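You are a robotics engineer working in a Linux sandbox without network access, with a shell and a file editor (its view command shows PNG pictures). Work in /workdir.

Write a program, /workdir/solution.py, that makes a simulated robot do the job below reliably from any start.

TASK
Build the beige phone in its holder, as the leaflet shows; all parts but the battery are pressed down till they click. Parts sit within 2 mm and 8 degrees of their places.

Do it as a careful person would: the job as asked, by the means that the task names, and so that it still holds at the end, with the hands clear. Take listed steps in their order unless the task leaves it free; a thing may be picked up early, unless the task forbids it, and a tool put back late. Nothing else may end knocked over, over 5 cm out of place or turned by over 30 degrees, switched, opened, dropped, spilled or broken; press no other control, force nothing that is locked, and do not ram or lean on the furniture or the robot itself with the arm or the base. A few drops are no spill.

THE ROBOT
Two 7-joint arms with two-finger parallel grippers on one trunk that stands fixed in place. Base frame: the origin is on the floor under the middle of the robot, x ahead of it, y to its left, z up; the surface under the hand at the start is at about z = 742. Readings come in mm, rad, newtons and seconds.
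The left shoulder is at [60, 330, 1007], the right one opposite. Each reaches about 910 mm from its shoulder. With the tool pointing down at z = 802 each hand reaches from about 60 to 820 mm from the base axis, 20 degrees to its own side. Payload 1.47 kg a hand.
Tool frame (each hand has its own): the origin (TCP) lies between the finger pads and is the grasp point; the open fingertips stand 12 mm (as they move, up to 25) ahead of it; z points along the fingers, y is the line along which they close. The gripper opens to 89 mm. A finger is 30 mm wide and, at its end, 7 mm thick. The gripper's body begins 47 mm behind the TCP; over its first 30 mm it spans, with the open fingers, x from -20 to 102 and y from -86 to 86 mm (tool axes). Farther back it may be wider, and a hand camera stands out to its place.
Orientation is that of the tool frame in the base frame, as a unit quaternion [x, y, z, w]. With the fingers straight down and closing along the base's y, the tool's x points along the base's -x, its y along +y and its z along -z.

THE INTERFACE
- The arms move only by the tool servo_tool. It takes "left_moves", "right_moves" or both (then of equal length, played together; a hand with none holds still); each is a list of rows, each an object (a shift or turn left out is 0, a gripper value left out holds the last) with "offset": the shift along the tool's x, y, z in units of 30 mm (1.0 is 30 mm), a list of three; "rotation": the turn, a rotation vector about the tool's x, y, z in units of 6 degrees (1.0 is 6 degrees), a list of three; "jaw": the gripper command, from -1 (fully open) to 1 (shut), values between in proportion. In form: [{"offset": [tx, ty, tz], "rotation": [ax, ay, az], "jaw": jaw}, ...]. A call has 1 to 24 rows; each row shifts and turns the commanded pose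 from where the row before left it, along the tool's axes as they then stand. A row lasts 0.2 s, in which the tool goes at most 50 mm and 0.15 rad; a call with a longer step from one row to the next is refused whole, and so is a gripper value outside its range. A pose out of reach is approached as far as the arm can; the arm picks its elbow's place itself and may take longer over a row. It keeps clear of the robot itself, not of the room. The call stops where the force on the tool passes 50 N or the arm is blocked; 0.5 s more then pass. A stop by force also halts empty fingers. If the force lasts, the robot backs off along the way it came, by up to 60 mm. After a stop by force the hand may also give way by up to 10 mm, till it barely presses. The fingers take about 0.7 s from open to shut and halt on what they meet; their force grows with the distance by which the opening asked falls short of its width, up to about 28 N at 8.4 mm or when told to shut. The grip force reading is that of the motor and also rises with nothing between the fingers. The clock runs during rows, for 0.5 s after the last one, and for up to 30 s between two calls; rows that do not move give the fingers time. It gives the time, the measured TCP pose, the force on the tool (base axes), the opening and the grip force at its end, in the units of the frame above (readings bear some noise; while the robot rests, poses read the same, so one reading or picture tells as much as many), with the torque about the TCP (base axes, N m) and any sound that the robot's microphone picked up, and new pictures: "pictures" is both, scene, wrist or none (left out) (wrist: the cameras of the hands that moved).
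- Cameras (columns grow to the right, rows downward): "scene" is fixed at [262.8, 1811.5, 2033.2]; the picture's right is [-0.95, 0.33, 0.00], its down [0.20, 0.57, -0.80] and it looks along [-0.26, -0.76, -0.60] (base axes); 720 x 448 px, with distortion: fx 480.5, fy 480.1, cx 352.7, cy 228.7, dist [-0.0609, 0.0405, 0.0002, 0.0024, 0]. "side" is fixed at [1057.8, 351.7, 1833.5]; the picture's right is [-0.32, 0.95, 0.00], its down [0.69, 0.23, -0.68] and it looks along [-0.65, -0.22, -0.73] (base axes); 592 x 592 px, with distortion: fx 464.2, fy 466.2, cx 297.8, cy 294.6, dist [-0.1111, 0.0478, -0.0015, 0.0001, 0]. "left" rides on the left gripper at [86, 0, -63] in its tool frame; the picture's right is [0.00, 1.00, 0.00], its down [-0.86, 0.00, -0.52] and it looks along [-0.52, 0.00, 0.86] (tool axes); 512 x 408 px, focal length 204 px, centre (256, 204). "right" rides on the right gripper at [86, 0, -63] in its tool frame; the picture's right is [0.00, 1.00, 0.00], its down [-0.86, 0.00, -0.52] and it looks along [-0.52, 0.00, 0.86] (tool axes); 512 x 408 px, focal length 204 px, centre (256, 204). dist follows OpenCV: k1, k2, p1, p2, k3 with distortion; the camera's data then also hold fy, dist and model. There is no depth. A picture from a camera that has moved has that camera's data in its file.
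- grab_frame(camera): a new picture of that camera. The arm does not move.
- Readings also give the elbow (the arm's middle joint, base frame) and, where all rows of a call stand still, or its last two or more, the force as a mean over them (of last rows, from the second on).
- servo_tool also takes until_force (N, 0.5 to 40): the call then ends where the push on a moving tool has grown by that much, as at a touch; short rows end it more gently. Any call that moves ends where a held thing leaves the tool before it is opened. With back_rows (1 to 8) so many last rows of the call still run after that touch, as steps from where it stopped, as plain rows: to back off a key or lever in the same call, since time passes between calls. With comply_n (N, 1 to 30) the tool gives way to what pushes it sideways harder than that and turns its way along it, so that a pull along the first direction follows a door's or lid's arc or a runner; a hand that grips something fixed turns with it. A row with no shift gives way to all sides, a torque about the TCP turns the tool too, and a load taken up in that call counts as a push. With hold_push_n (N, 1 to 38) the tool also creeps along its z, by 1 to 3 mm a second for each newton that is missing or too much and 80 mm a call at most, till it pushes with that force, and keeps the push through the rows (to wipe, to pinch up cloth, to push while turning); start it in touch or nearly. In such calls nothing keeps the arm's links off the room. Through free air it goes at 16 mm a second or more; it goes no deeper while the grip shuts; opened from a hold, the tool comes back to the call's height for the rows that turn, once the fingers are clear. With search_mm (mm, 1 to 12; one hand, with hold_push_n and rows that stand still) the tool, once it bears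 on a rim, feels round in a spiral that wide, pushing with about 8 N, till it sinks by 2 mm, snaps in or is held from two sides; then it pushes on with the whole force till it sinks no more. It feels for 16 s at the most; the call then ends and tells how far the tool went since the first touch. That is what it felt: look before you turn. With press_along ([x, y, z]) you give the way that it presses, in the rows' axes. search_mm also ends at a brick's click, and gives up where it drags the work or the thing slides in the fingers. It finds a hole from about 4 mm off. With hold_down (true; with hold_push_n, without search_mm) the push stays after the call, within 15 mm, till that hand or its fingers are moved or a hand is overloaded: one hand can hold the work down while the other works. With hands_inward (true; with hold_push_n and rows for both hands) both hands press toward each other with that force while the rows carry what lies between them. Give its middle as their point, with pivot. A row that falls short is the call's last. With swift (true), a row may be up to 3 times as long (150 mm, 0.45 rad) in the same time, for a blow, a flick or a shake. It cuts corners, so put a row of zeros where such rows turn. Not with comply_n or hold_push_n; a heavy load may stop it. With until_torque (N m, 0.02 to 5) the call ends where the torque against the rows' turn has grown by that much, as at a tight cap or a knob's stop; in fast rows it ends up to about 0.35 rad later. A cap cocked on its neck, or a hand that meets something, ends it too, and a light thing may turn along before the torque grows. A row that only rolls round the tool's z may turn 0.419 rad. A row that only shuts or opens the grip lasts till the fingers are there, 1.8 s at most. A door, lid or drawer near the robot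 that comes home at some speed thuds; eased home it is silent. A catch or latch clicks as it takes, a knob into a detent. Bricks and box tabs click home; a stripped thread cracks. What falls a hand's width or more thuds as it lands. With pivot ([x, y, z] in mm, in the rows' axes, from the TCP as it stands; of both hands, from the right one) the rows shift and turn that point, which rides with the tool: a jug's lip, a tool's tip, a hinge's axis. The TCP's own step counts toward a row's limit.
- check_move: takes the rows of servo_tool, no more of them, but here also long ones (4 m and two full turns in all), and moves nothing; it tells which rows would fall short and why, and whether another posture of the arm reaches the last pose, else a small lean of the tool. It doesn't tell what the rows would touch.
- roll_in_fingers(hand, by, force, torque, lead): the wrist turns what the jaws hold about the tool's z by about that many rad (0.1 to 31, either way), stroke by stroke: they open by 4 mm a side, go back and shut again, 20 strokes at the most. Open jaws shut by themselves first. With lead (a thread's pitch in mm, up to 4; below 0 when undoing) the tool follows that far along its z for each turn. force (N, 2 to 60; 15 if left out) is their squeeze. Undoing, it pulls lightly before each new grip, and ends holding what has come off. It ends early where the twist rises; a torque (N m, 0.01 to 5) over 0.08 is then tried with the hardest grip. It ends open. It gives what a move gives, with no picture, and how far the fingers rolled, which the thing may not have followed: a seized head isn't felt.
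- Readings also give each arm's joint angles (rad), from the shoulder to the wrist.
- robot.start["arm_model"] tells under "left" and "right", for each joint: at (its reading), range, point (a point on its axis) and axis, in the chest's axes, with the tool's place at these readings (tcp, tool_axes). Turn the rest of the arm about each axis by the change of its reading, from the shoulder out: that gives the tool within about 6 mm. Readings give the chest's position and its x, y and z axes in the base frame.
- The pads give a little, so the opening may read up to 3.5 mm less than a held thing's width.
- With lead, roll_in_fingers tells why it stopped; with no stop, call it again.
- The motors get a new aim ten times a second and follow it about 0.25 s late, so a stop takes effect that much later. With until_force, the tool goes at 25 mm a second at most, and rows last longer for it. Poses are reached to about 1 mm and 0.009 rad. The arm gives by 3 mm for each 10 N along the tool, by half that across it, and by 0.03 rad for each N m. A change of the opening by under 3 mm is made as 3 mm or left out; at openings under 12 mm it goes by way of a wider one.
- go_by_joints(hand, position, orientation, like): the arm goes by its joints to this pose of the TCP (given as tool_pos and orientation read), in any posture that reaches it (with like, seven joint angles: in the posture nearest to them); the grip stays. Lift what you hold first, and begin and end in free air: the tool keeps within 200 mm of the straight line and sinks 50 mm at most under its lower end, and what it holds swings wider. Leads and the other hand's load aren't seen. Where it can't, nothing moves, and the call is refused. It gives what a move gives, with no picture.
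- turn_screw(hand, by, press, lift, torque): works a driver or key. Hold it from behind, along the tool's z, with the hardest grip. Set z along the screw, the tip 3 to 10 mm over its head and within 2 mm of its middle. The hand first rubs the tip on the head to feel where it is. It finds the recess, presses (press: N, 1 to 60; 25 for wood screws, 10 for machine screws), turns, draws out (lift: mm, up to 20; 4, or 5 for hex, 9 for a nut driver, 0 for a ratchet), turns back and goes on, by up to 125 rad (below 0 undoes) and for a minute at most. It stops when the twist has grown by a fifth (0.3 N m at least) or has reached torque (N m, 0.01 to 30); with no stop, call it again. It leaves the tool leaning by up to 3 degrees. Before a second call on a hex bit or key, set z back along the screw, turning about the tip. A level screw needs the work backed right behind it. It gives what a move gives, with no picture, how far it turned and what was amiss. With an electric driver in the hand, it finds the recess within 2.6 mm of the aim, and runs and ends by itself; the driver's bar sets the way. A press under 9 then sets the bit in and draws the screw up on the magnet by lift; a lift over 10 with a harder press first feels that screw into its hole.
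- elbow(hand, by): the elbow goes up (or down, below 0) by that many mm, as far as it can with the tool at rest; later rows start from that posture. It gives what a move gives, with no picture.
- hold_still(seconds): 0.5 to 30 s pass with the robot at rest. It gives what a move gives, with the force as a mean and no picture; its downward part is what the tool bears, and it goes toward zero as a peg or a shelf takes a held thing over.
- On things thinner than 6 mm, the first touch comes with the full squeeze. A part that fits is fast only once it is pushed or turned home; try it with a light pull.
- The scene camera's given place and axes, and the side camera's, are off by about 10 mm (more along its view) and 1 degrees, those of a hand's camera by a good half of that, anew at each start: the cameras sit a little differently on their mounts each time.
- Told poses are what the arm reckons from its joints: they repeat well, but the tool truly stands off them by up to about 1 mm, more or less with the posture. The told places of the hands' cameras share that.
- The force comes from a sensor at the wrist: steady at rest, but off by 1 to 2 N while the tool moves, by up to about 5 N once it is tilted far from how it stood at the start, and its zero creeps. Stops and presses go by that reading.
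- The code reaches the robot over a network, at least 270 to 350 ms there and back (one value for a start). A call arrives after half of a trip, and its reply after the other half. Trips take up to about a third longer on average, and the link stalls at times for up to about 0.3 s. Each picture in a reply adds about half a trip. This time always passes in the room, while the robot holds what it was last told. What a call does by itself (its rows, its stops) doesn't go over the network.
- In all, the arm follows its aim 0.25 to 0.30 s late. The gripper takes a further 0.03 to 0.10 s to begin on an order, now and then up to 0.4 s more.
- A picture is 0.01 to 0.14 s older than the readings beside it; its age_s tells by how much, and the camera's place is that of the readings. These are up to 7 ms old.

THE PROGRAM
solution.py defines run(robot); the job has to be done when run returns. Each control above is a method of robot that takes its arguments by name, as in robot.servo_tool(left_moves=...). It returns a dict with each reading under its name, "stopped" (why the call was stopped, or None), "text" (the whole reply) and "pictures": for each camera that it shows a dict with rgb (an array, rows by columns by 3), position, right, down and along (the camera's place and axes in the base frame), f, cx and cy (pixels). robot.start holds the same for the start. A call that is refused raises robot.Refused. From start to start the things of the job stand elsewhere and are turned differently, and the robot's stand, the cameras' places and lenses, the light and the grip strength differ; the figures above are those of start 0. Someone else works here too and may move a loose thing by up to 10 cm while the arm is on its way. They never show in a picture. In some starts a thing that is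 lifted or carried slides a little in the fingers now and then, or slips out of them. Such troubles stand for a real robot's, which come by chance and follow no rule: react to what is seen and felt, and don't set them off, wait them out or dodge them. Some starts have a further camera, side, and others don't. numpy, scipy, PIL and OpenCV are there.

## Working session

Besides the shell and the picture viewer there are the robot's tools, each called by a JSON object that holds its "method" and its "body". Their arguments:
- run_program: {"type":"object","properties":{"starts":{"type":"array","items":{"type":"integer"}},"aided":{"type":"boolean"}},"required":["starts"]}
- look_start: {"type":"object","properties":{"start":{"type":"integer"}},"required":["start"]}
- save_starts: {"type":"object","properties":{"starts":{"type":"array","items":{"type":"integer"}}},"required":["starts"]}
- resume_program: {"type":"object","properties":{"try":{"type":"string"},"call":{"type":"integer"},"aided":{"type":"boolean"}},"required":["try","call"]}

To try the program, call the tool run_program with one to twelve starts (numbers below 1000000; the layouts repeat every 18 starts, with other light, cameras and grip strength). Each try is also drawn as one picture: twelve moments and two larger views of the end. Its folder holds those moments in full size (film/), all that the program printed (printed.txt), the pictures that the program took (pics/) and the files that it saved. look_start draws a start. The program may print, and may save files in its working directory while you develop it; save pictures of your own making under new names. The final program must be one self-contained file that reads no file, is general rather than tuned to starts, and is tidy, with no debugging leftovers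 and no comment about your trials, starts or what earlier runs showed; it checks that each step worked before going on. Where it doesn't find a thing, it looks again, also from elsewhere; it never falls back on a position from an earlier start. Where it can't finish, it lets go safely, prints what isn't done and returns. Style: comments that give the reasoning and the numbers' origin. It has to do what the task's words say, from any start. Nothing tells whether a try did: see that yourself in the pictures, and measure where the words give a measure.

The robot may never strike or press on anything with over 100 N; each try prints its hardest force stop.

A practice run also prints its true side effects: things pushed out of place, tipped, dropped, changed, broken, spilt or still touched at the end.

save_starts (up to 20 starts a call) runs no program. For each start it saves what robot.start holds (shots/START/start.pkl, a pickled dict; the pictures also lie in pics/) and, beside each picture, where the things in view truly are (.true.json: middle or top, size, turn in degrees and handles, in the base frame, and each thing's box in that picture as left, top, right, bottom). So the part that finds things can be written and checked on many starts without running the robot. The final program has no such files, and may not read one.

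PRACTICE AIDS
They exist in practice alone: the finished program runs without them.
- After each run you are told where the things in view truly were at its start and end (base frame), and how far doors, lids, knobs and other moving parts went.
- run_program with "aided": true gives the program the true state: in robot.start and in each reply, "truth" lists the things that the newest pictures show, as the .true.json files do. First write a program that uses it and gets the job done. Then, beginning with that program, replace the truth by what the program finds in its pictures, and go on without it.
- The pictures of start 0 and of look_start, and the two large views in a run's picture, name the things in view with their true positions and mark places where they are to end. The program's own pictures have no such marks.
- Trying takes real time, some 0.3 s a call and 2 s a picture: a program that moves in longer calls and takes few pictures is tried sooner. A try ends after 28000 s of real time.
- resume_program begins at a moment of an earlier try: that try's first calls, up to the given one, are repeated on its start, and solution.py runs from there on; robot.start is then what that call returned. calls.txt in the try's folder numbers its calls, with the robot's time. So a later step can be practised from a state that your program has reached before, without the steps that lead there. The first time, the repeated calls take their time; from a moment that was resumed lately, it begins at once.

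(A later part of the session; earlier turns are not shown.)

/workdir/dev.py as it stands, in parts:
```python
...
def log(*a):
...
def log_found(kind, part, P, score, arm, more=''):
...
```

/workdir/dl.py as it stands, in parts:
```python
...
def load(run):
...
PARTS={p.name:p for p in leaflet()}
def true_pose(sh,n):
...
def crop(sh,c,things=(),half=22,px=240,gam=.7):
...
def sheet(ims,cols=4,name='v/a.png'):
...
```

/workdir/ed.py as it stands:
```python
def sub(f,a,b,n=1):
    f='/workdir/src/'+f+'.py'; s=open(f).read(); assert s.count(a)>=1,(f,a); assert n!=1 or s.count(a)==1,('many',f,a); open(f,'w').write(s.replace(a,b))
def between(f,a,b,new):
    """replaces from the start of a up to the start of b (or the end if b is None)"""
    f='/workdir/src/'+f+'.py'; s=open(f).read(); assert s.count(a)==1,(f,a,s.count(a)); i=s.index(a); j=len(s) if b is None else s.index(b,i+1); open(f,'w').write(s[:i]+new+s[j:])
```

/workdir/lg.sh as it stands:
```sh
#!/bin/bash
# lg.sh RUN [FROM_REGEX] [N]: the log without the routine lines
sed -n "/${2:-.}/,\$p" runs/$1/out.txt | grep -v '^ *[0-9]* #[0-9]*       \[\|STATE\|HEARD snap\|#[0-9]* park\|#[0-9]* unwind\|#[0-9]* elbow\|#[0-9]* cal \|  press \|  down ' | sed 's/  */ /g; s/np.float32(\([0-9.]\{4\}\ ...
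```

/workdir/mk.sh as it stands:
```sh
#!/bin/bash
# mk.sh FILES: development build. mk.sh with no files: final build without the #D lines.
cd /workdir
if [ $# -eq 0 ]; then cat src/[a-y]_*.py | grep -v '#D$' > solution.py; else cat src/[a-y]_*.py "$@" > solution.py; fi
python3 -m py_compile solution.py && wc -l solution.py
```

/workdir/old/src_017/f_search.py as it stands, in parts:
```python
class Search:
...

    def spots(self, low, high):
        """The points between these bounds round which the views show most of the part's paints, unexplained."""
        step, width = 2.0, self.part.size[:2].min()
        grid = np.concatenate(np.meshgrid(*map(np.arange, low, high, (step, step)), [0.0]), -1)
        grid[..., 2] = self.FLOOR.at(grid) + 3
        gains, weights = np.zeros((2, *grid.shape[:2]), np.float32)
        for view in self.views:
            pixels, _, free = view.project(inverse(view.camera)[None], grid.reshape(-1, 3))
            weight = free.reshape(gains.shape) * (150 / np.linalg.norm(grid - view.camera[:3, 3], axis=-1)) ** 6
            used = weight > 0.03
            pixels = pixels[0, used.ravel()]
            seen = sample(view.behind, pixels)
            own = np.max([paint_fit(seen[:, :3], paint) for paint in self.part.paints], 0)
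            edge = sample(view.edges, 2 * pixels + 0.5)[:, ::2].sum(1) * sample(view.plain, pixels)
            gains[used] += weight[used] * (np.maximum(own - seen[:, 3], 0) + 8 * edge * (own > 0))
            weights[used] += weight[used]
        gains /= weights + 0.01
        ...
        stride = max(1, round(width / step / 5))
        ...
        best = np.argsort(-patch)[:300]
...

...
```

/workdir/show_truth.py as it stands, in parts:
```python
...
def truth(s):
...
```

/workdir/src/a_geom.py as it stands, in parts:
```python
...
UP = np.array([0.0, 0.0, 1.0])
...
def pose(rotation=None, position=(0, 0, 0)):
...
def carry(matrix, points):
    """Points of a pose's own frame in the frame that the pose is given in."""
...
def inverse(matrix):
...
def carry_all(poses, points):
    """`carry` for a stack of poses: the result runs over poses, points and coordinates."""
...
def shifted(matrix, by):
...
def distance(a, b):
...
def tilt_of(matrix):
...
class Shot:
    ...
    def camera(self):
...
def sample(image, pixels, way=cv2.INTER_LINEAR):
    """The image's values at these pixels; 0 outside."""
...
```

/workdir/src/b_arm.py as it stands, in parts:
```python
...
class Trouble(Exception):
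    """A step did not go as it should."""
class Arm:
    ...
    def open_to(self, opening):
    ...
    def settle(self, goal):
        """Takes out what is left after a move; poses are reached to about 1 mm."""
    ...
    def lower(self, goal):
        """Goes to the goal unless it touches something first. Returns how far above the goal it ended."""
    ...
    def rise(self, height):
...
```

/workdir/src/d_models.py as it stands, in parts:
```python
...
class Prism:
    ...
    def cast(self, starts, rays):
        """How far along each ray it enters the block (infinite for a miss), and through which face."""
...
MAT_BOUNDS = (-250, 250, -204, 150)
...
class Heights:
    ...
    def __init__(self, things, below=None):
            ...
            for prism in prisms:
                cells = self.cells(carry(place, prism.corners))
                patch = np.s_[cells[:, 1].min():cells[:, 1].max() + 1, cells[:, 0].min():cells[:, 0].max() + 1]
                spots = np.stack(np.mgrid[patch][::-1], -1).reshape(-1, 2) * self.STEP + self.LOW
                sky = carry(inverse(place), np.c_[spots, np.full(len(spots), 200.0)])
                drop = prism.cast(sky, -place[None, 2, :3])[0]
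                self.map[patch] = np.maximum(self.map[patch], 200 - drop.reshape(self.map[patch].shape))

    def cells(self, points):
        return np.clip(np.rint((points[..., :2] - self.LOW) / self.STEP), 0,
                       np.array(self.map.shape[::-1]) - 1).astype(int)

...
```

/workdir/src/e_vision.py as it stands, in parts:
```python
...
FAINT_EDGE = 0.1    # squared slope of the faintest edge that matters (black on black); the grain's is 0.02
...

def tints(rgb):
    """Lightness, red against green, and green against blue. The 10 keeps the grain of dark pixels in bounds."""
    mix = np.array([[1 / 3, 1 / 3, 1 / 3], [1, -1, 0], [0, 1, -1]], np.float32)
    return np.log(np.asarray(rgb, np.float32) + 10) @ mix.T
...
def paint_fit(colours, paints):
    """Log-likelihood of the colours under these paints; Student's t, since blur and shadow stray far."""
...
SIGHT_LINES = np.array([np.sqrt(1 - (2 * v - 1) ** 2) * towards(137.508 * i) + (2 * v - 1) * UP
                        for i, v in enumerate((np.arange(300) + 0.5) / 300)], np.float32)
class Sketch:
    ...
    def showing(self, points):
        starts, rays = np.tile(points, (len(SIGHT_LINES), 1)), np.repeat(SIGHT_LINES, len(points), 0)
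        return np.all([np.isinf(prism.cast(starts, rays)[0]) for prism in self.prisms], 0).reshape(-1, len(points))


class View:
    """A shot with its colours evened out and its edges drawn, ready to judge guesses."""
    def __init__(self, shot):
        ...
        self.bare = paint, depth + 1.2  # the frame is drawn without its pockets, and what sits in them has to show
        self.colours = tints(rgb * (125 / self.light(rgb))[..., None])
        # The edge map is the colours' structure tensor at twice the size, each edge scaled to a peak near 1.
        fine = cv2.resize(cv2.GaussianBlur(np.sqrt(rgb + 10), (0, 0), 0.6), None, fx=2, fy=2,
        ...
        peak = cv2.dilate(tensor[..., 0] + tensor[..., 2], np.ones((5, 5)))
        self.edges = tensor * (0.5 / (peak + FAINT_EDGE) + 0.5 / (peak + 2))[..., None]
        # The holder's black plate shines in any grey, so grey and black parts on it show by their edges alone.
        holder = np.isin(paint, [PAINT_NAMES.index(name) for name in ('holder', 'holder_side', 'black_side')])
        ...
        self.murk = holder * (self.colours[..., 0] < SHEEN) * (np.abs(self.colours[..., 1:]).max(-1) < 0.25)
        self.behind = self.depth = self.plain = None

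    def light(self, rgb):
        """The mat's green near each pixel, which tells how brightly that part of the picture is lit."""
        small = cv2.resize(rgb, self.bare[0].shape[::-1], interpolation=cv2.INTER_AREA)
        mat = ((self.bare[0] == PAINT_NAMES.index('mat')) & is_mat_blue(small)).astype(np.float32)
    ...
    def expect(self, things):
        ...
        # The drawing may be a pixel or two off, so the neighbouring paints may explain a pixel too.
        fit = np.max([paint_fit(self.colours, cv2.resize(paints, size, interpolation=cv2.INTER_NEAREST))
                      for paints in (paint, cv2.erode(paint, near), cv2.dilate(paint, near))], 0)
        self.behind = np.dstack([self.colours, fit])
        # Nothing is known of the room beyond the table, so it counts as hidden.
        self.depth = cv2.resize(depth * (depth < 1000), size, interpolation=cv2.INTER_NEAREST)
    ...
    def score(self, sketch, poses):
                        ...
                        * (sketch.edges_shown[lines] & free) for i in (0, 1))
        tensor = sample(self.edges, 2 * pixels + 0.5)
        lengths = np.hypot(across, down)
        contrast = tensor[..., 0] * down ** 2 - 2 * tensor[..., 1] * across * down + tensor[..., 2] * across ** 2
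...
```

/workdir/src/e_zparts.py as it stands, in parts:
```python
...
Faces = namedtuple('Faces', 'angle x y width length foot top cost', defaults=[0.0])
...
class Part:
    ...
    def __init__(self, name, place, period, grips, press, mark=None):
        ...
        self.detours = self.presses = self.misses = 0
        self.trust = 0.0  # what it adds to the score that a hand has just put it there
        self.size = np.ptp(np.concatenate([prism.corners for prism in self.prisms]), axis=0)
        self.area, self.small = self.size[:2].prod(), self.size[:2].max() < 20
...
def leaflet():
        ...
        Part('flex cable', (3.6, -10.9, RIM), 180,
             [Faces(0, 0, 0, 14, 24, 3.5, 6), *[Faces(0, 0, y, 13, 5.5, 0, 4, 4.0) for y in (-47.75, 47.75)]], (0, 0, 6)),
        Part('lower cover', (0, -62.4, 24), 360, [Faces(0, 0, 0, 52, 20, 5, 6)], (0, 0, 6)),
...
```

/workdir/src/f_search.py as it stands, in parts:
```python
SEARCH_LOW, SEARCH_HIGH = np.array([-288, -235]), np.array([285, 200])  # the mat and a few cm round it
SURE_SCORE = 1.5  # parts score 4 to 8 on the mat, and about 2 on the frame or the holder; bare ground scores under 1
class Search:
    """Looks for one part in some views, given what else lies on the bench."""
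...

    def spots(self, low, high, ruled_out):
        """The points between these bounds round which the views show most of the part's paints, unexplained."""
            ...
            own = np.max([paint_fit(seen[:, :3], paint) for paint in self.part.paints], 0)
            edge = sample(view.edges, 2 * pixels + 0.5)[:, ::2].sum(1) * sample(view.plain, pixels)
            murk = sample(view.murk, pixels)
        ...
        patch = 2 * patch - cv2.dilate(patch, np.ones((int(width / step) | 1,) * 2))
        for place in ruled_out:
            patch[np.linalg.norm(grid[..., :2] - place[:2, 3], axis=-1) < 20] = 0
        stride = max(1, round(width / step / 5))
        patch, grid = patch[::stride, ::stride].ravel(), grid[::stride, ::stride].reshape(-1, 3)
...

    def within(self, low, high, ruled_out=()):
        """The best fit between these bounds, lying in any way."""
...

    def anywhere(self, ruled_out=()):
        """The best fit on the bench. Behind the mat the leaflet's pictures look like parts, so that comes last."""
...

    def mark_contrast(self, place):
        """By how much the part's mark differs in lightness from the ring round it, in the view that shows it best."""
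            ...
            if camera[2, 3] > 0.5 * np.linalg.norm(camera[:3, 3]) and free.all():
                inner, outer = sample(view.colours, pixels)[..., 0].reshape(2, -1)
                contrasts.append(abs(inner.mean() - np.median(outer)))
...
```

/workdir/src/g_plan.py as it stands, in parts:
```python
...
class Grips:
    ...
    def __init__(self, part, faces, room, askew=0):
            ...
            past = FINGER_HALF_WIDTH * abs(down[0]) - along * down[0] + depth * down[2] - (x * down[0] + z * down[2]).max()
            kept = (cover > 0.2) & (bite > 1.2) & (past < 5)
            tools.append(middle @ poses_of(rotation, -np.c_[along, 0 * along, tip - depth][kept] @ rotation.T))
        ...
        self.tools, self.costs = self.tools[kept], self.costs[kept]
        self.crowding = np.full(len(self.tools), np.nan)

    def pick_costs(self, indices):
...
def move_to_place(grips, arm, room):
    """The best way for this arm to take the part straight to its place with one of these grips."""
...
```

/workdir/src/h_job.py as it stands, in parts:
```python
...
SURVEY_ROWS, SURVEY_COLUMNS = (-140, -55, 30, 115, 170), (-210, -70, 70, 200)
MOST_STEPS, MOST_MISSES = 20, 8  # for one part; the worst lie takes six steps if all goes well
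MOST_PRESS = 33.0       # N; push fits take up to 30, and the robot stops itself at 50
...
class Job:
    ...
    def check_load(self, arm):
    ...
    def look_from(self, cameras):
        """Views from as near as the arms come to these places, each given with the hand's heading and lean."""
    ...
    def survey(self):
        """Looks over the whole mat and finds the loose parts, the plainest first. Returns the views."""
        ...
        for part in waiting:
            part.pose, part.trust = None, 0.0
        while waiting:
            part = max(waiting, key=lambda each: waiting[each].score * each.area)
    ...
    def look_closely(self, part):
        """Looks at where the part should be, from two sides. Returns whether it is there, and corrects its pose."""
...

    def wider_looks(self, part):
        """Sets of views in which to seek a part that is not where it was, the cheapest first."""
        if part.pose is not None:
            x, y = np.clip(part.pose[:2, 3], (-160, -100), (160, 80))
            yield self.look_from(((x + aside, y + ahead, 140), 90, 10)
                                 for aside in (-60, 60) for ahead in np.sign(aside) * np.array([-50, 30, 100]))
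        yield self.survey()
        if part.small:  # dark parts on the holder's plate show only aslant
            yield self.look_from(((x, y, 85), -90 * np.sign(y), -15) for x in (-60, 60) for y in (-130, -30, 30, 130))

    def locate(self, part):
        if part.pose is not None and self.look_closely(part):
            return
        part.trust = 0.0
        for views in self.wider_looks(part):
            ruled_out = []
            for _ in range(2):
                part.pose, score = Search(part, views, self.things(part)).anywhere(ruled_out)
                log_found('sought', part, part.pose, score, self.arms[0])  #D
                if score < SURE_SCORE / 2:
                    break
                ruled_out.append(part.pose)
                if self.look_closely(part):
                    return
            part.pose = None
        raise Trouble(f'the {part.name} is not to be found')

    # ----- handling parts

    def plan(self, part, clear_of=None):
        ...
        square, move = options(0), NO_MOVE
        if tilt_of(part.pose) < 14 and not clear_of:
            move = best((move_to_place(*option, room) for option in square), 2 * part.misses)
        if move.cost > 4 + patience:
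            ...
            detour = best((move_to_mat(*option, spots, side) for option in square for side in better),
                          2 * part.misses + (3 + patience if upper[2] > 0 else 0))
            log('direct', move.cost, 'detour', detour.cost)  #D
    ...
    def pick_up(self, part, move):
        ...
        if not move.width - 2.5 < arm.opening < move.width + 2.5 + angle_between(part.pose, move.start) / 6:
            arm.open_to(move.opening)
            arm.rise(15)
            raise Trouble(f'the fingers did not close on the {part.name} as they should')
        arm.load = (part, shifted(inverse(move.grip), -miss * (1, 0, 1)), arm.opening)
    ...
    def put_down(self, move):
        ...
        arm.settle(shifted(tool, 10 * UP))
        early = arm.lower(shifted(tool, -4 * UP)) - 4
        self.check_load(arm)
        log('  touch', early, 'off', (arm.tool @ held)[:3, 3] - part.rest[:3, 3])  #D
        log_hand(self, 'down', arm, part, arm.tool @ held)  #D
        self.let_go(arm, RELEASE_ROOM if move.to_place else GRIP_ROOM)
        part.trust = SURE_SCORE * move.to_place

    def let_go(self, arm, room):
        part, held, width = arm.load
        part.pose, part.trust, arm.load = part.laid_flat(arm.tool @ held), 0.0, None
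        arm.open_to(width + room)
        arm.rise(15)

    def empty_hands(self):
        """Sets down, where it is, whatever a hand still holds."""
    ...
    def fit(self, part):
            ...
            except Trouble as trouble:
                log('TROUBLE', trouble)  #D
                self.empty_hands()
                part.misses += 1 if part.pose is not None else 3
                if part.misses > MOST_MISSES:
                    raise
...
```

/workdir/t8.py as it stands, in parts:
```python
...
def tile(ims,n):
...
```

```bash
cd /workdir; W=200 ./lg.sh 021_start5 "FITTED battery" 48; echo; W=200 ./lg.sh 021_start1 "FITTED port board" 32
```

```text
 1312 #577 FITTED battery err [-1.1 -0.2 0.8] yaw 0 tt 0
 1322 #581 close flex cable [-89. -42.4 1.9] -172 t12 score 4.9 err [-0.6 0.1 0.1] yaw 0 tt 8 exp 4.9 other 4.9
 1322 #581 MOVE flex cable left cost 2.73 w 14 pick [98. 1. 12.] put [90. 0. -0.] tw -17 -21 tip [-0. 0. 3.8] goal [3.6 -10.9 26.5] 0
 1337 #587 grip flex cable miss [0.3 -0.4 -0.6] width 9.2 / 14
 1340 #589 TROUBLE the fingers did not close on the flex cable as they should
 1351 #594 close flex cable [-90.3 -42.5 2.] -172 t12 score 4.6 err [-0.5 0.1 0.2] yaw 0 tt 9 exp 4.6 other 4.6
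 1351 #594 MOVE flex cable left cost 3.9 w 14 pick [99. -2. 12.] put [90. -3. -0.] tw -16 -20 tip [0. 3. 3.9] goal [3.6 -10.9 26.5] 0
 1366 #601 grip flex cable miss [0.1 0.2 0.] width 8.8 / 14
 1369 #603 TROUBLE the fingers did not close on the flex cable as they should
 1380 #608 close flex cable [-91.8 -42.2 2.4] -171 t11 score 4.6 err [-1.3 -0.4 0.5] yaw 0 tt 9 exp 4.6 other 4.6
 1380 #608 direct 5.64 detour 8.65
 1380 #608 MOVE flex cable left cost 5.64 w 14 pick [100. -1. 11.] put [90. -3. -0.] tw -15 -20 tip [0. 7.6 3.6] goal [3.6 -10.9 26.7] 0
 1392 #613 grip flex cable miss [0.2 0.2 0.4] width 8.8 / 14
 1396 #615 TROUBLE the fingers did not close on the flex cable as they should
 1407 #620 close flex cable [-91.9 -41.4 1.8] -180 t16 score 4.5 err [-0.5 -0.3 -0.1] yaw 0 tt 15 exp 4.5 other 4.5
 1407 #620 direct inf detour 11.09
 1407 #620 others [9.8, inf, inf, inf, inf, inf, inf, inf, inf, inf, inf, inf, inf, inf]
 1407 #620 MOVE flex cable left cost 11.09 w 14 pick [90. -0. 16.] put [100. 0. -0.] tw -23 -23 tip [-0. 0. 3.2] goal [-125. -65. 0.] 0
 1424 #628 grip flex cable miss [-0.3 0.7 0.3] width 9.6 / 14
 1427 #630 TROUBLE the fingers did not close on the flex cable as they should
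 1438 #635 close flex cable [-96.5 -41.5 3.2] 180 t0 score 5.0 err [-0.3 -0.4 0.4] yaw -0 tt 0 exp 5.0 other 5.0
 1438 #635 direct 10.13 detour 13.33
 1438 #635 others [8.1, 23.9, 2.3, inf, 2.3, inf, 4.8, inf, 6.9, inf, 4.3, inf, 4.2, inf]
 1438 #635 MOVE flex cable left cost 10.13 w 14 pick [90. -0. -0.] put [90. 0. -0.] tw -30 -21 tip [-0. 0. 3.8] goal [3.6 -10.9 26.5] 0
 1454 #641 grip flex cable miss [0.1 0.1 0.5] width 9.2 / 14
 1458 #643 TROUBLE the fingers did not close on the flex cable as they should
 1469 #648 close flex cable [-93.6 -41.4 2.2] -180 t18 score 4.0 err [-0.6 -0.2 0.3] yaw 0 tt 18 exp 4.0 other 4.0
 1469 #648 direct inf detour 16.23
 1469 #648 others [9.7, 26.6, inf, inf, inf, inf, inf, inf, inf, inf, inf, inf, inf, inf]
 1469 #648 MOVE flex cable left cost 16.23 w 14 pick [90. 0. 18.] put [100. 0. -0.] tw -23 -23 tip [-0. 0. 3.8] goal [-125. -65. 0.] 0
 1485 #653 grip flex cable miss [0.1 0.7 0.1] width 10.0 / 14
 1488 #655 TROUBLE the fingers did not close on the flex cable as they should
 1499 #660 close flex cable [-94.5 -41.1 2.6] -180 t22 score 4.5 err [-0.6 -0.6 0.6] yaw 0 tt 20 exp 4.5 other 4.5
 1499 #660 direct inf detour inf
 1499 #660 others [9.4, 23.1, inf, inf, inf, inf, inf, inf, inf, inf, inf, inf, inf, inf]
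 1499 #660 MOVE flex cable left cost 18.42 w None pick [165. 0. -0.] put [165. 0. -0.] tw 42 43 tip [13. 59.2 -6.8] goal [-89.6 -22.7 2.6] 22
 1533 #673 close flex cable [-84.5 -17.4 -0.1] 179 t0 score 5.3 err [-1. -0.3 0.1] yaw -0 tt 0 exp 5.3 other 5.3
 1533 #673 direct 17.81 detour 23.7
 1533 #673 others [5.4, inf, inf, inf, inf, inf, 6.2, inf, 5.3, inf, inf, inf, inf, inf]
 1533 #673 MOVE flex cable left cost 17.81 w 13 pick [89. 12. -0.] put [90. 12. -0.] tw -29 -21 tip [-0. -58.2 3.2] goal [3.6 -10.9 26.5] 0
 1549 #679 grip flex cable miss [0.6 0.2 0.1] width 13.9 / 13
 1560 #684 touch -0.84 off [-0.4 0.2 -1.2]
 1580 #693 close flex cable [3.1 -11. 26.3] -179 t0 score 2.3 err [-0.4 -0.2 0.5] yaw 0 tt 0 exp 2.3 other 2.3
 1611 #708 FITTED flex cable err [-1.3 -0.1 0.2] yaw 1 tt 0
 1629 #714 close lower cover [-175.5 -121.8 -2.5] 144 t12 score 7.3 err [-1.1 0.1 -0.3] yaw 0 tt 10 exp 7.3 other 7.3
 1629 #714 MOVE lower cover left cost 0.77 w 52 pick [-126. -3. 0.] put [90. 9. -0.] tw 104 -24 tip [0. 0.2 4.] goal [0. -62.4 25.5] 0
 1652 #723 grip lower cover miss [-0.1 0.5 0.5] width 52.0 / 52
 1666 #729 touch 0.66 off [-0.6 0.1 0.7]

 344 #150 FITTED port board err [-0.4 -0.2 -0.2] yaw -0 tt 0
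 344 #150 direct inf detour inf
 344 #150 others [2.8, 2.8, inf, inf, inf, inf]
 360 #156 close main board [211.3 13.8 4.8] 32 t12 score 5.2 err [-0.2 -0.4 0.1] yaw 0 tt 13 exp 5.2 other 5.2
 360 #156 direct 6.48 detour 9.5
 360 #156 MOVE main board left cost 6.48 w 44 pick [122. -1. 12.] put [90. -3. -0.] tw 29 -23 tip [-0. 4.2 2.6] goal [9. 46. 25.] 0
 374 #162 grip main board miss [-0.2 -0.1 0.4] width 38.7 / 44
 379 #164 TROUBLE the fingers did not close on the main board as they should
 391 #170 close main board [210.8 13.2 4.5] 32 t12 score 6.1 err [-0.7 -0.9 -0.2] yaw -0 tt 13 exp 6.1 other 6.1
 391 #170 direct 9.97 detour 13.15
 391 #170 MOVE main board left cost 9.97 w 44 pick [122. -1. 12.] put [90. 0. -0.] tw 29 -24 tip [-0. 1.2 2.5] goal [9. 46. 25.] 0
 409 #178 grip main board miss [-0.6 0.1 -0.9] width 38.7 / 44
 413 #180 TROUBLE the fingers did not close on the main board as they should
 426 #186 close main board [210.9 13.2 4.5] 32 t12 score 6.0 err [0.1 -0.3 -0.2] yaw 0 tt 13 exp 6.0 other 6.0
 426 #186 direct inf detour inf
 426 #186 others [3.7, 3.7, inf, inf, inf, inf]
 426 #186 MOVE main board left cost 12.67 w None pick [-165. -0. 0.] put [-165. -0. 0.] tw 98 98 tip [6.1 23.7 6.1] goal [220.5 -22.6 4.5] 12
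 459 #198 close main board [215.6 -1. 4.1] 37 t15 score 5.1 err [-0.2 -0.2 0.4] yaw 1 tt 16 exp 4.1 other 5.1
 473 #203 close main board [215.8 -1.1 3.8] 36 t15 score 5.6 err [0. -0.3 0.1] yaw 0 tt 16 exp 5.6 other 5.6
 473 #203 direct inf detour 10.55
 473 #203 MOVE main board left cost 10.55 w 44 pick [126. 9. 0.] put [100. -6. -0.] tw 32 4 tip [-0. 4.1 1.2] goal [220. 40. 0.4] 0
 487 #208 grip main board miss [0. -0.3 0.4] width 44.0 / 44
 500 #214 touch 0.2 off [211.1 -5.6 -24.4]
 518 #222 close main board [220. 39.4 -0.3] 10 t0 score 5.7 err [-0.4 -0.4 0.1] yaw 0 tt 0 exp 5.7 other 5.7
 518 #222 MOVE main board left cost 4.0 w 44 pick [100. 0. -0.] put [90. 0. -0.] tw 4 -24 tip [0. 5.7 0.] goal [9. 46. 25.] 0
 534 #228 grip main board miss [0. -0.3 0.1] width 44.0 / 44
 546 #233 touch -0.1 off [0.1 0.1 -0.1]
 570 #243 close main board [9.1 46.2 24.7] 0 t0 score 1.8 err [0.2 0.1 0.1] yaw 1 tt 0 exp 1.8 other 1.8
 608 #260 FITTED main board err [0.1 -0.1 -0.1] yaw -0 tt 0
 626 #266 close front camera [-134.1 -200. -0.2] -13 t0 score 7.1 err [-0.2 -0. -0.1] yaw 1 tt 0 exp 7.1 other 7.1 mark [0.6, 0.08]
 626 #266 MOVE front camera left cost 0.6 w 8 pick [77. 6. -0.] put [90. 6. -0.] tw -63 -25 tip [0. 9.1 1.7] goal [-5.5 69.5 25.] 0
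 643 #273 grip front camera miss [-0.4 -0.2 0.] width 8.0 / 8
```

```bash
cd /workdir; export OMP_NUM_THREADS=1 OPENBLAS_NUM_THREADS=1; grep -h -A3 "MOVE flex" runs/018*/out.txt runs/021*/out.txt | grep "MOVE flex\|grip flex" | sed 's/  */ /g' | sed 's/.*\(cost [0-9.]* w [0-9A-Za-z]* pick[^]]*\]\).*\(tip[^]]*\]\).*/\1 \2/; s/.*grip flex cable//' | paste - - | head -30; cat > t42.py <<'E'
from dl import *
S=load('021_start5')
ims=[]
for sh in S:
    if sh.tag=='flex cable' and (1430<sh.t<1440 or 1520<sh.t<1535):
        T=true_pose(sh,'flex cable'); c=T[:3,3]+(0,0,3)
        ims.append(crop(sh,c,half=26,px=400)); print(sh.camera[:3,3]-c, sh.truth['flex cable'])
sheet(ims[:4],2)
E
python3 t42.py
```

```text
cost 4.38 w 13 pick [87. 0. -0.] tip [ -0. -55.2 0.5]	 miss [-0.5 -0.2 -0. ] width 13.9 / 13
cost 0.0 w 14 pick [88. 0. -0.] tip [-0. 0. 3.2]	 miss [ 0.4 0.3 -0.1] width 0.0 / 14
cost 0.43 w 14 pick [102. 1. -2.] tip [ -0. -12. 2.8]	 miss [ 0. -0.3 0.6] width 14.0 / 14
cost 13.37 w 13 pick [81. 60. -0.] tip [-0. 37.2 13.2]	 miss [ 0. 0.4 -0.3] width 14.1 / 13
cost 0.51 w 14 pick [60. -0. -0.] tip [-0. 0. 2.2]	 miss [-0. 0. 0.6] width 14.1 / 14
cost 5.49 w 13 pick [100. 9. -0.] tip [ -0. -59.8 2.4]	cost 7.13 w 13 pick [100. 9. -0.] tip [ -0. -58.4 2.2]
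 miss [ 0.2 -0.1 -0.2] width 13.9 / 13	cost 21.1 w None pick [60. 0. -0.] tip [ 20.1 -29.7 -7.6]
cost 1.13 w 14 pick [111. 1. -4.] tip [ -0. -13.5 2.8]	 miss [0.1 0.3 0. ] width 9.2 / 14
cost 2.89 w 14 pick [111. 1. 0.] tip [ -0. -13.5 2.2]	 miss [-0.2 -0.1 0.2] width 14.0 / 14
cost 2.73 w 14 pick [98. 1. 12.] tip [-0. 0. 3.8]	 miss [ 0.3 -0.4 -0.6] width 9.2 / 14
cost 3.9 w 14 pick [99. -2. 12.] tip [0. 3. 3.9]	 miss [0.1 0.2 0. ] width 8.8 / 14
cost 5.64 w 14 pick [100. -1. 11.] tip [0. 7.6 3.6]	 miss [0.2 0.2 0.4] width 8.8 / 14
cost 11.09 w 14 pick [90. -0. 16.] tip [-0. 0. 3.2]	 miss [-0.3 0.7 0.3] width 9.6 / 14
cost 10.13 w 14 pick [90. -0. -0.] tip [-0. 0. 3.8]	 miss [0.1 0.1 0.5] width 9.2 / 14
cost 16.23 w 14 pick [90. 0. 18.] tip [-0. 0. 3.8]	 miss [0.1 0.7 0.1] width 10.0 / 14
cost 18.42 w None pick [165. 0. -0.] tip [13. 59.2 -6.8]	cost 17.81 w 13 pick [89. 12. -0.] tip [ -0. -58.2 3.2]
 miss [0.6 0.2 0.1] width 13.9 / 13	cost 7.89 w 13 pick [95. 30. -0.] tip [ -0. -60.2 7.5]
 miss [-0.1 -0.4 -0.2] width 14.0 / 13	
[ 15.5  18.1 120.1] {'name': 'flex cable', 'centre': [707.0, 151.0, 748.0], 'size': [14.0, 101.0, 6.0], 'yaw': 45.0, 'tilt': 0, 'foot_top_z': [745.0, 751.0], 't': 1431.3}
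[63.6  0.5 70. ] {'name': 'flex cable', 'centre': [707.0, 151.0, 748.0], 'size': [14.0, 101.0, 6.0], 'yaw': 45.0, 'tilt': 0, 'foot_top_z': [745.0, 751.0], 't': 1438.5}
[ 28.1   3.8 102.8] {'name': 'flex cable', 'centre': [715.0, 125.0, 745.0], 'size': [14.0, 101.0, 6.0], 'yaw': 44.0, 'tilt': 0, 'foot_top_z': [742.0, 748.0], 't': 1528.4}
[76.9 -9.  74.5] {'name': 'flex cable', 'centre': [715.0, 125.0, 745.0], 'size': [14.0, 101.0, 6.0], 'yaw': 44.0, 'tilt': 0, 'foot_top_z': [742.0, 748.0], 't': 1532.8}
```

View /workdir/v/a.png

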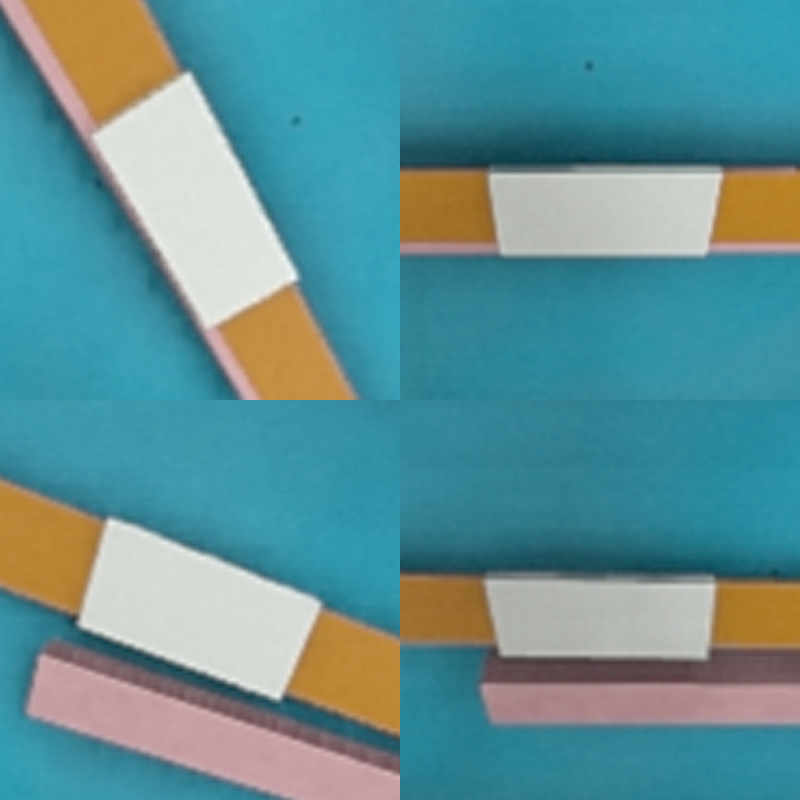

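```bash
cd /workdir; seg(){ W=170 ./lg.sh $1 "$2" 300 | sed -n "2,/FITTED/p" | sed 's/ exp [0-9.]* other [0-9.]*//; s/ tw [-0-9]* [-0-9]*//; s/^ *[0-9]* #[0-9]* //'; echo; }; seg 021_start5 "FITTED main board"; seg 021_start8 "FITTED front cam"; seg 021_start8 "FITTED flex"; seg 021_start15 "FITTED upper"; seg 021_start15 "FITTED back"; seg 021_start15 "FITTED headphone"
```

```text
direct inf detour 10.18
others [4.2, 4.0, 1.3, 0.5, 1.2, 0.2, 0.6, 0.2, 4.5, 4.5, 1.3, 0.2, 0.7, 0.4]
close front camera [140.9 90. 5.2] 172 t180 score 7.2 err [-0.4 -0.4 -0.3] yaw -1 tt 180 mark [0.08, 0.01]
direct inf detour 7.12
MOVE front camera left cost 7.12 w 8 pick [-8. -6. -0.] put [180. 66. -0.] tip [-10.4 0. 3.3] goal [133.2 40. 5.2] 108
grip front camera miss [0.2 0.3 -0.3] width 0.0 / 8
TROUBLE the fingers did not close on the front camera as they should
close front camera [140.4 90.5 5.2] 173 t180 score 7.1 err [-1. 0.1 -0.3] yaw -1 tt 180 mark [0.08, 0.01]
direct inf detour 12.19
others [4.2, 4.1, 0.8, 0.2, 2.8, 2.8, 1.4, 0.5, 1.5, 0.3, 0.7, 0.4, 1.6, 0.3]
MOVE front camera right cost 9.17 w 8 pick [-122. -0. -0.] put [180. -0. -0.] tip [0. 0. 4.8] goal [145. 40. 5.5] 180
grip front camera miss [0.1 -0.4 0.1] width 10.0 / 8
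touch -0.1 off [150.3 -28.4 -19.6]
close front camera [143. 41.2 5.2] -67 t180 score 7.1 err [-0.3 -0.6 -1.1] yaw 0 tt 180 mark [0.08, 0.03]
direct inf detour 6.05
MOVE front camera right cost 6.05 w 8 pick [-157. -3. -0.] put [80. 66. -0.] tip [0. 10.4 4.3] goal [159.5 36.9 5.5] 111
grip front camera miss [-0.2 0.5 -0.7] width 7.9 / 8
touch 1.25 off [164.2 -33. -18.2]
close front camera [157.3 33.3 4.1] 174 t90 score 4.9 err [-1.4 -0. -0.5] yaw 3 tt 90
direct inf detour 4.32
MOVE front camera right cost 4.32 w 8 pick [84. -3. -0.] put [80. 66. -0.] tip [-0. -3.1 14.1] goal [159.8 38.8 1.7] 21
grip front camera miss [-0. 0.4 -0.5] width 7.9 / 8
touch 0.74 off [166.2 -31.3 -22.6]
close front camera [159.3 37.7 0.3] 79 t0 score 6.5 err [-1.1 0.1 -0.4] yaw 0 tt 0 mark [0.08, 0.57]
MOVE front camera left cost 3.21 w 8 pick [169. 9. -0.] put [90. 9. -0.] tip [0. 9.1 2.2] goal [-5.5 69.5 25.3] 0
grip front camera miss [0.2 0.1 -0.4] width 7.9 / 8
touch -0.23 off [-0.2 0.6 0.1]
close front camera [-5.6 69.4 24.7] -2 t0 score 3.9 err [-0.6 -0.5 0.7] yaw -2 tt 0 mark [0.64, 0.08]
FITTED front camera err [-0.5 -0.4 0.5] yaw 0 tt 0

close earpiece [132.1 29.8 -0.2] -2 t0 score 8.2 err [-0.4 0.6 -1.] yaw 0 tt 0
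MOVE earpiece right cost 1.58 w 8 pick [178. 6. -0.] put [180. 6. -0.] tip [-6. 0. 2.6] goal [14.5 69.5 26.7] 0
grip earpiece miss [-0.5 -0.2 -0.2] width 8.0 / 8
touch -1.7 off [0.6 2.3 -0.]
close earpiece [14.9 72.3 24.7] 0 t0 score 3.1 err [-1. -0.1 -0.1] yaw 1 tt 8
direct 5.84 detour 8.64
MOVE earpiece right cost 5.84 w 8 pick [180. 0. -0.] put [180. 0. -0.] tip [7.5 -0. 3.] goal [14.5 69.5 25.] 0
grip earpiece miss [0.5 0.2 -0.5] width 4.8 / 8
TROUBLE the fingers did not close on the earpiece as they should
close earpiece [14.9 71.8 27.4] 0 t39 score 0.7 err [-1. -2.2 1.] yaw 0 tt 60
direct inf detour 7.79
MOVE earpiece right cost 7.79 w 16 pick [90. 3. -1.] put [-100. -30. -0.] tip [-0. -7.3 7.8] goal [114.9 39.7 0.5] 6
grip earpiece miss [0. 0.3 -0.4] width 16.8 / 16
touch 1.89 off [100.1 -29.7 -22.6]
close earpiece [112.3 37.4 -0.] 175 t0 score 8.1 err [-1.1 0.4 -0.8] yaw -0 tt 0
MOVE earpiece right cost 3.58 w 8 pick [175. 6. -0.] put [180. 6. -0.] tip [6. -0. 2.6] goal [14.5 69.5 26.7] 0
grip earpiece miss [0.1 -0. 0.1] width 8.0 / 8
touch -0.58 off [0.2 0.1 1.1]
close earpiece [14.6 69.6 24.7] 180 t0 score 3.2 err [-0.5 0.8 -0.1] yaw -0 tt 0
FITTED earpiece err [-0.6 0.6 -0.3] yaw 0 tt 0

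close lower cover [130.6 -194.6 -1.9] 52 t15 score 6.4 err [-0.4 -0.3 -0.1] yaw 1 tt 10
direct inf detour 3.13
MOVE lower cover left cost 3.13 w 52 pick [142. -0. 0.] put [80. 15. -0.] tip [0. 0.4 4.1] goal [130. -185. 0.] 0
grip lower cover miss [-0.3 -0.5 -0.1] width 52.0 / 52
touch 0.21 off [129.4 -122.2 -25.3]
close lower cover [129. -186.2 -2.1] -10 t14 score 7.3 err [-0.5 -0.8 -0.3] yaw 0 tt 10
direct inf detour 6.11
MOVE lower cover left cost 6.11 w 52 pick [80. 1. 0.] put [80. 15. -0.] tip [0. 0.4 4.1] goal [130. -185. 0.] 0
grip lower cover miss [-0.1 0.3 0.5] width 52.0 / 52
touch 1.3 off [130.1 -122.4 -24.2]
close lower cover [129.5 -186. -2.2] -10 t14 score 7.4 err [-0.8 0.1 -0.4] yaw 1 tt 10
direct inf detour 9.11
MOVE lower cover left cost 9.11 w 52 pick [80. 1. -0.] put [100. 15. -0.] tip [0. 0.4 4.1] goal [130. -185. 0.] 0
grip lower cover miss [0. 0.2 0.3] width 52.0 / 52
touch 0.91 off [129.8 -122.8 -24.6]
close lower cover [129.5 -185.6 -2.3] 10 t14 score 7.3 err [-0.3 -0.3 -0.5] yaw 1 tt 10
MOVE lower cover left cost 0.81 w 52 pick [100. -5. -0.] put [90. 9. -0.] tip [0. 0.2 4.] goal [0. -62.4 25.5] 0
grip lower cover miss [0.5 0.3 -0.1] width 52.0 / 52
touch 1.6 off [-0.5 0.4 1.6]
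close lower cover [-0.7 -62.3 25.3] 0 t0 score 2.9 err [-0.4 0.5 -0.8] yaw 0 tt 0
FITTED lower cover err [0.3 0.4 -1.1] yaw 0 tt 0

direct inf detour 6.48
close back shell [-194.5 66. -0.3] -177 t0 score 6.8 err [0.1 1.1 -0.1] yaw -0 tt 0
direct inf detour 6.48
MOVE back shell left cost 6.48 w 72 pick [93. 36. -0.] put [-140. 36. -0.] tip [0. -0.4 8.8] goal [-185. -110. 0.] 0
grip back shell miss [0.3 0.4 0.2] width 72.0 / 72
touch 4.5 off [-184.8 -109.2 -20.5]
close back shell [-185.3 -110.5 5.6] -49 t8 score 5.4 err [-0.1 -0.4 1.7] yaw -0 tt 6
MOVE back shell left cost 0.52 w 72 pick [41. -1. -8.] put [90. 0. -0.] tip [0. -0. 0.8] goal [-0.4 0.2 25.] 0
grip back shell miss [-0.2 -0.7 0.8] width 72.0 / 72
touch 2.76 off [0. -0.4 2.8]
close back shell [-0.2 0.3 24.7] 0 t0 score 5.1 err [0.6 0.1 -0.1] yaw 0 tt 0
FITTED back shell err [0.4 0.1 -0.3] yaw -0 tt 0

direct 6.73 detour 4.12
close camera window [-74. -141.7 3.8] 20 t25 score 4.6 err [0.6 -0.1 -0.3] yaw 0 tt 24
direct inf detour 4.36
MOVE camera window left cost 4.36 w 38 pick [-160. 25. 0.] put [180. 0. -0.] tip [-9. 0. -1.2] goal [-80. -110. 1.2] 0
grip camera window miss [-0.1 0.3 0.] width 37.9 / 38
touch 0.27 off [-56.6 -165.2 -32.5]
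close camera window [-79.6 -110.2 -0.3] 0 t0 score 5.3 err [0.2 0.1 -1.2] yaw -0 tt 0
MOVE camera window left cost 4.26 w 19 pick [90. 6. -0.] put [90. 6. -0.] tip [0. 3. 1.6] goal [-23. 54.9 34.] 0
grip camera window miss [0.3 -0.3 0.] width 18.7 / 19
touch -0.39 off [-0.3 -0.4 -0.4]
close camera window [-23. 55.1 33.3] -1 t4 score 5.1 err [0.4 -0.2 -0.6] yaw -0 tt 0
FITTED camera window err [1.2 0.3 -0.4] yaw -0 tt 0

direct inf detour 6.34
close vibration motor [189.2 -205.2 -0.3] 66 t24 score 2.4 err [0.2 -0. -0.5] yaw 0 tt 27 mark [0.9, 0.3]
direct inf detour 4.38
MOVE vibration motor left cost 4.38 w 9 pick [98. 3. -1.] put [-160. -21. -0.] tip [-9. -5.2 4.4] goal [190. -185. 1.] 0
grip vibration motor miss [-0.2 -0.2 -0.4] width 9.1 / 9
touch -0.21 off [218.1 -125.5 -24.2]
close vibration motor [190. -184.7 0.] 28 t0 score 6.0 err [1. 0.1 -0.] yaw 0 tt 0 mark [0.77, 0.3]
MOVE vibration motor left cost 0.85 w 9 pick [118. 0. -0.] put [180. 0. -0.] tip [0. 10.5 0.] goal [-27.9 -59.5 25.1] 0
grip vibration motor miss [0.2 0.1 -0.4] width 8.9 / 9
touch -0.53 off [0.1 -0.2 -0.4]
close vibration motor [-28. -59.4 25.3] 105 t0 score 1.0 err [0.2 0.6 0.3] yaw 0 tt 0 mark [0.61, 0.3]
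FITTED vibration motor err [0.4 0.5 -0.5] yaw -0 tt 0
```

```bash
cd /workdir; export OMP_NUM_THREADS=1 OPENBLAS_NUM_THREADS=1; python3 - <<'E'
from ed import *
# a. memory
sub('e_vision',"""        self.colours = tints(rgb * (125 / self.light(rgb))[..., None])
""","""        self.behind = np.pad(tints(rgb * (125 / self.light(rgb))[..., None]), ((0, 0), (0, 0), (0, 1)))
        self.colours = self.behind[..., :3]  # the fourth channel tells how well what is known explains them
""")
sub('e_vision',"""        self.edges = tensor * (0.5 / (peak + FAINT_EDGE) + 0.5 / (peak + 2))[..., None]
""","""        tensor *= (0.5 / (peak + FAINT_EDGE) + 0.5 / (peak + 2))[..., None]
        self.edges = np.rint(250 * tensor + EDGE_ZERO).astype(np.uint8)  # bytes, since a survey holds many views
""")
sub('e_vision',"""

def tints(rgb):""","""EDGE_ZERO = np.array([0, 125, 0], np.float32)


def tints(rgb):""")
sub('e_vision',"""        self.behind = self.depth = self.plain = None
""","""        self.depth = self.plain = None

    def edges_at(self, pixels):
        return (sample(self.edges, 2 * pixels + 0.5) - EDGE_ZERO) / 250
""")
sub('e_vision',"""        fit = np.max([paint_fit(self.colours, cv2.resize(paints, size, interpolation=cv2.INTER_NEAREST))
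                      for paints in (paint, cv2.erode(paint, near), cv2.dilate(paint, near))], 0)
        self.behind = np.dstack([self.colours, fit])
""","""        self.behind[..., 3] = np.max([paint_fit(self.colours, cv2.resize(paints, size, interpolation=cv2.INTER_NEAREST))
                                      for paints in (paint, cv2.erode(paint, near), cv2.dilate(paint, near))], 0)
""")
sub('e_vision',"tensor = sample(self.edges, 2 * pixels + 0.5)\n","tensor = self.edges_at(pixels)\n")
sub('f_search',"sample(view.edges, 2 * pixels + 0.5)[:, ::2]","view.edges_at(pixels)[:, ::2]")
sub('f_search',"sample(view.colours, pixels)[..., 0]","sample(view.behind, pixels)[..., 0]")
# b. flex
sub('e_zparts',"[Faces(0, 0, 0, 14, 24, 3.5, 6),","[Faces(0, 0, 0, 14, 24, 2.5, 4.5),")
# c. failed grips
sub('e_zparts',"""        self.trust = 0.0  # what it adds to the score that a hand has just put it there
""","""        self.trust = 0.0        # what it adds to the score that there is other reason to expect it at its pose
        self.failed_grips = []  # the tool's poses in the part's axes
""")
sub('g_plan',"(bite > 1.2)","(bite > 1.7)")
sub('g_plan',"""        self.crowding = np.full(len(self.tools), np.nan)
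""","""        for failed in part.failed_grips:  # what failed is tried again only deeper, elsewhere, or for want of better
            tips, own = carry_all(self.tools, [tip * UP])[:, 0], carry(failed, tip * UP)
            self.costs += 2.5 * ((np.abs(self.tools[:, :3, 1] @ failed[:3, 1]) > 0.95) & (np.linalg.norm(tips - own, axis=1) < 25)
                                 & ((own - tips) @ part.pose[2, :3] < 1))
        self.crowding = np.full(len(self.tools), np.nan)
""")
sub('h_job',"""            arm.open_to(move.opening)
            arm.rise(15)
            raise""","""            part.failed_grips.append(move.grip)
            arm.open_to(move.opening)
            arm.rise(15)
            raise""")
sub('h_job',"""        if tilt_of(part.pose) < 14 and not clear_of:
            move = best((move_to_place(*option, room) for option in square), 2 * part.misses)""","""        if tilt_of(part.pose) < 18 + patience and not clear_of:
            move = best((move_to_place(*option, room) for option in square), part.misses)""")
sub('h_job',"2 * part.misses + (3 + patience","part.misses + (3 + patience")
# d. put down
sub('h_job',"""        early = arm.lower(shifted(tool, -4 * UP)) - 4
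        self.check_load(arm)
""","""        early = arm.lower(shifted(tool, -4 * UP)) - 4
        aim = tool
        for _ in range(2 * move.to_place):  # near the end of its reach the arm strays on the way down
            stray = (arm.tool @ held - move.goal)[:3, 3] * (1, 1, 0)
            if np.linalg.norm(stray) > 1.2:
                log('  stray', stray)  #D
                arm.rise(5)
                aim = shifted(aim, -0.7 * stray)
                arm.settle(shifted(aim, (arm.tool - aim)[2, 3] * UP))
                early = arm.lower(shifted(aim, -4 * UP)) - 4
        self.check_load(arm)
""")
# f. locating
sub('f_search',"""    def mark_contrast(""","""    def candidates(self):
        \"\"\"Fits at several places, the likeliest first.\"\"\"
        best = self.anywhere()
        if best.score > 2 * SURE_SCORE:
            yield best
        # On a thing of its own colour a part hardly scores, but it still makes a patch that nothing explains.
        finds, places = [best._replace(score=best.score * (best.score <= 2 * SURE_SCORE))], []
        for spot in self.spots(SEARCH_LOW, (SEARCH_HIGH[0], MAT_BOUNDS[3]))[:, :2]:
            if len(places) < 8 and all(np.linalg.norm(spot - place) > 25 for place in places):
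                places.append(spot)
                finds.append(self.within(spot - 15, spot + 15))
        # Few parts lie on a side, and the holder's edges look as if one did.
        yield from sorted((find for find in finds if find.score > SURE_SCORE / 5),
                          key=lambda find: -find.score * (1 + abs(find.pose[2, 2])))

    def mark_contrast(""")
sub('f_search',"""        for place in ruled_out:
            patch[np.linalg.norm(grid[..., :2] - place[:2, 3], axis=-1) < 20] = 0
""","")
sub('f_search',"def spots(self, low, high, ruled_out)","def spots(self, low, high)")
sub('f_search',"def within(self, low, high, ruled_out=())","def within(self, low, high)")
sub('f_search',"def anywhere(self, ruled_out=())","def anywhere(self)")
sub('f_search',", ruled_out)",")",0)
between('h_job',"    def wider_looks(","    # ----- handling parts",'''    def wider_looks(self, part):
        """Sets of views in which to seek a part that is not where it was, the cheapest first, and the trust in a find."""
        if part.pose is not None:
            x, y = np.clip(part.pose[:2, 3], (-160, -100), (160, 80))
            yield self.look_from(((x + aside, y + ahead, 140), 90, 10)
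                                 for aside in (-60, 60) for ahead in np.sign(aside) * np.array([-50, 30, 100])), 0.0
        yield self.survey(), SURVEY_TRUST
        if part.small:  # dark parts on the holder's plate show only aslant
            yield self.look_from(((x, y, 85), -90 * np.sign(y), -15)
                                 for x in (-60, 60) for y in (-130, -30, 30, 130)), SURVEY_TRUST

    def locate(self, part):
        if part.pose is not None and self.look_closely(part):
            return
        for views, trust in self.wider_looks(part):
            tried = []
            for place, score in Search(part, views, self.things(part)).candidates():
                if len(tried) < 3 and all(distance(place, other) > 20 for other in tried):
                    log_found('sought', part, place, score, self.arms[0])  #D
                    tried.append(place)
                    part.pose, part.trust = place, trust
                    if self.look_closely(part):
                        return
            part.pose = None
        raise Trouble(f'the {part.name} is not to be found')

''')
sub('h_job',"part.pose, part.trust = None, 0.0\n","part.pose, part.trust = None, SURVEY_TRUST\n")
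sub('h_job',"MOST_STEPS, MOST_MISSES","SURVEY_TRUST = 0.7      # what fits best on the whole bench needs less proof\nMOST_STEPS, MOST_MISSES")
sub('h_job',"""                log('TROUBLE', trouble)  #D
                self.empty_hands()
""","""                log('TROUBLE', trouble)  #D
                self.empty_hands()
                part.trust = 0.0
""")
E
./mk.sh dev.py; cat > t41.py <<'E'
from dl import *
import resource,time
for run,t0,t1 in (('021_start6',1110,1211),('021_start6',1211,1295),('021_start10',1084,1192),('021_start10',1230,1291)):
    S=load(run)
    sv=[s for s in S if t0<s.t<t1 and s.tag=='survey']
    views=[View(s) for s in sv]
    nxt=[s for s in S if s.t>t1][0]
    things=[(PARTS[n].prisms,P) for n,P in nxt.poses.items() if P is not None and n!='vibration motor']
    part=PARTS['vibration motor']; t=time.time()
    se=Search(part,views,things)
    print(run,len(views),[(f.pose[:3,3].round(),round(tilt_of(f.pose)),round(float(f.score),2)) for f in se.candidates()],time.time()-t)
    del S,views,se
E
python3 t41.py
```

```text
2021 solution.py
021_start6 20 [(array([ -26., -168.,   13.]), 125, 0.96), (array([-29.,  95.,  12.]), 180, 0.73), (array([-116., -150.,    8.]), 0, 0.73), (array([-38.,  19.,  12.]), 90, 0.69), (array([-38.,  18.,  12.]), 90, 0.68), (array([-38., -49.,  12.]), 90, 0.57)] 5.400226354598999
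021_start6 8 [(array([ -25., -154.,   14.]), 123, 3.5), (array([ -24., -154.,   12.]), 126, 3.57), (array([ -25., -155.,   12.]), 125, 3.49), (array([-109.,  128.,    3.]), 42, 1.35), (array([-119., -150.,   10.]), 43, 1.17), (array([-47., -46.,  13.]), 79, 1.6)] 3.0639028549194336
021_start10 20 [(array([-36.,  81.,   8.]), 0, 2.34), (array([-36.,  81.,   8.]), 0, 2.33), (array([-255.,   58.,    1.]), 44, 0.66), (array([-41., -71.,  12.]), 90, 0.46)] 5.472424745559692
021_start10 8 [(array([-36.,  81.,   8.]), 0, 1.12), (array([-36.,  81.,   8.]), 0, 1.12), (array([-106.,  126.,    4.]), 64, 0.5)] 3.030855178833008
```

```bash
cd /workdir; export OMP_NUM_THREADS=1 OPENBLAS_NUM_THREADS=1; python3 - <<'E'
from ed import *
between('d_models',"                cells = self.cells(carry(place, prism.corners))","    def cells(",'''                cells = self.cells(carry(place, prism.corners))
                (left, first), (right, last) = cells.min(0), cells.max(0) + 1
                for row in range(first, last, 64):  # in strips, to spare memory
                    patch = np.s_[row:min(row + 64, last), left:right]
                    spots = np.stack(np.mgrid[patch][::-1], -1).reshape(-1, 2) * self.STEP + self.LOW
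                    sky = carry(inverse(place), np.c_[spots, np.full(len(spots), 200.0)])
                    drop = prism.cast(sky, -place[None, 2, :3])[0]
                    self.map[patch] = np.maximum(self.map[patch], 200 - drop.reshape(self.map[patch].shape))

''')
sub('e_vision',"""        starts, rays = np.tile(points, (len(SIGHT_LINES), 1)), np.repeat(SIGHT_LINES, len(points), 0)
        return np.all([np.isinf(prism.cast(starts, rays)[0]) for prism in self.prisms], 0).reshape(-1, len(points))
""","""        return np.array([np.all([np.isinf(prism.cast(points, line[None])[0]) for prism in self.prisms], 0)
                         for line in SIGHT_LINES])
""")
E
./mk.sh dev.py; time python3 t43.py
```

```text
2023 solution.py
libs peak 91 now 91
import peak 148 now 126
shots peak 171 now 148
views peak 354 now 334
back shell peak 354 now 345
front camera peak 354 now 350
real	0m8.540s
user	0m8.152s
sys	0m0.351s
```

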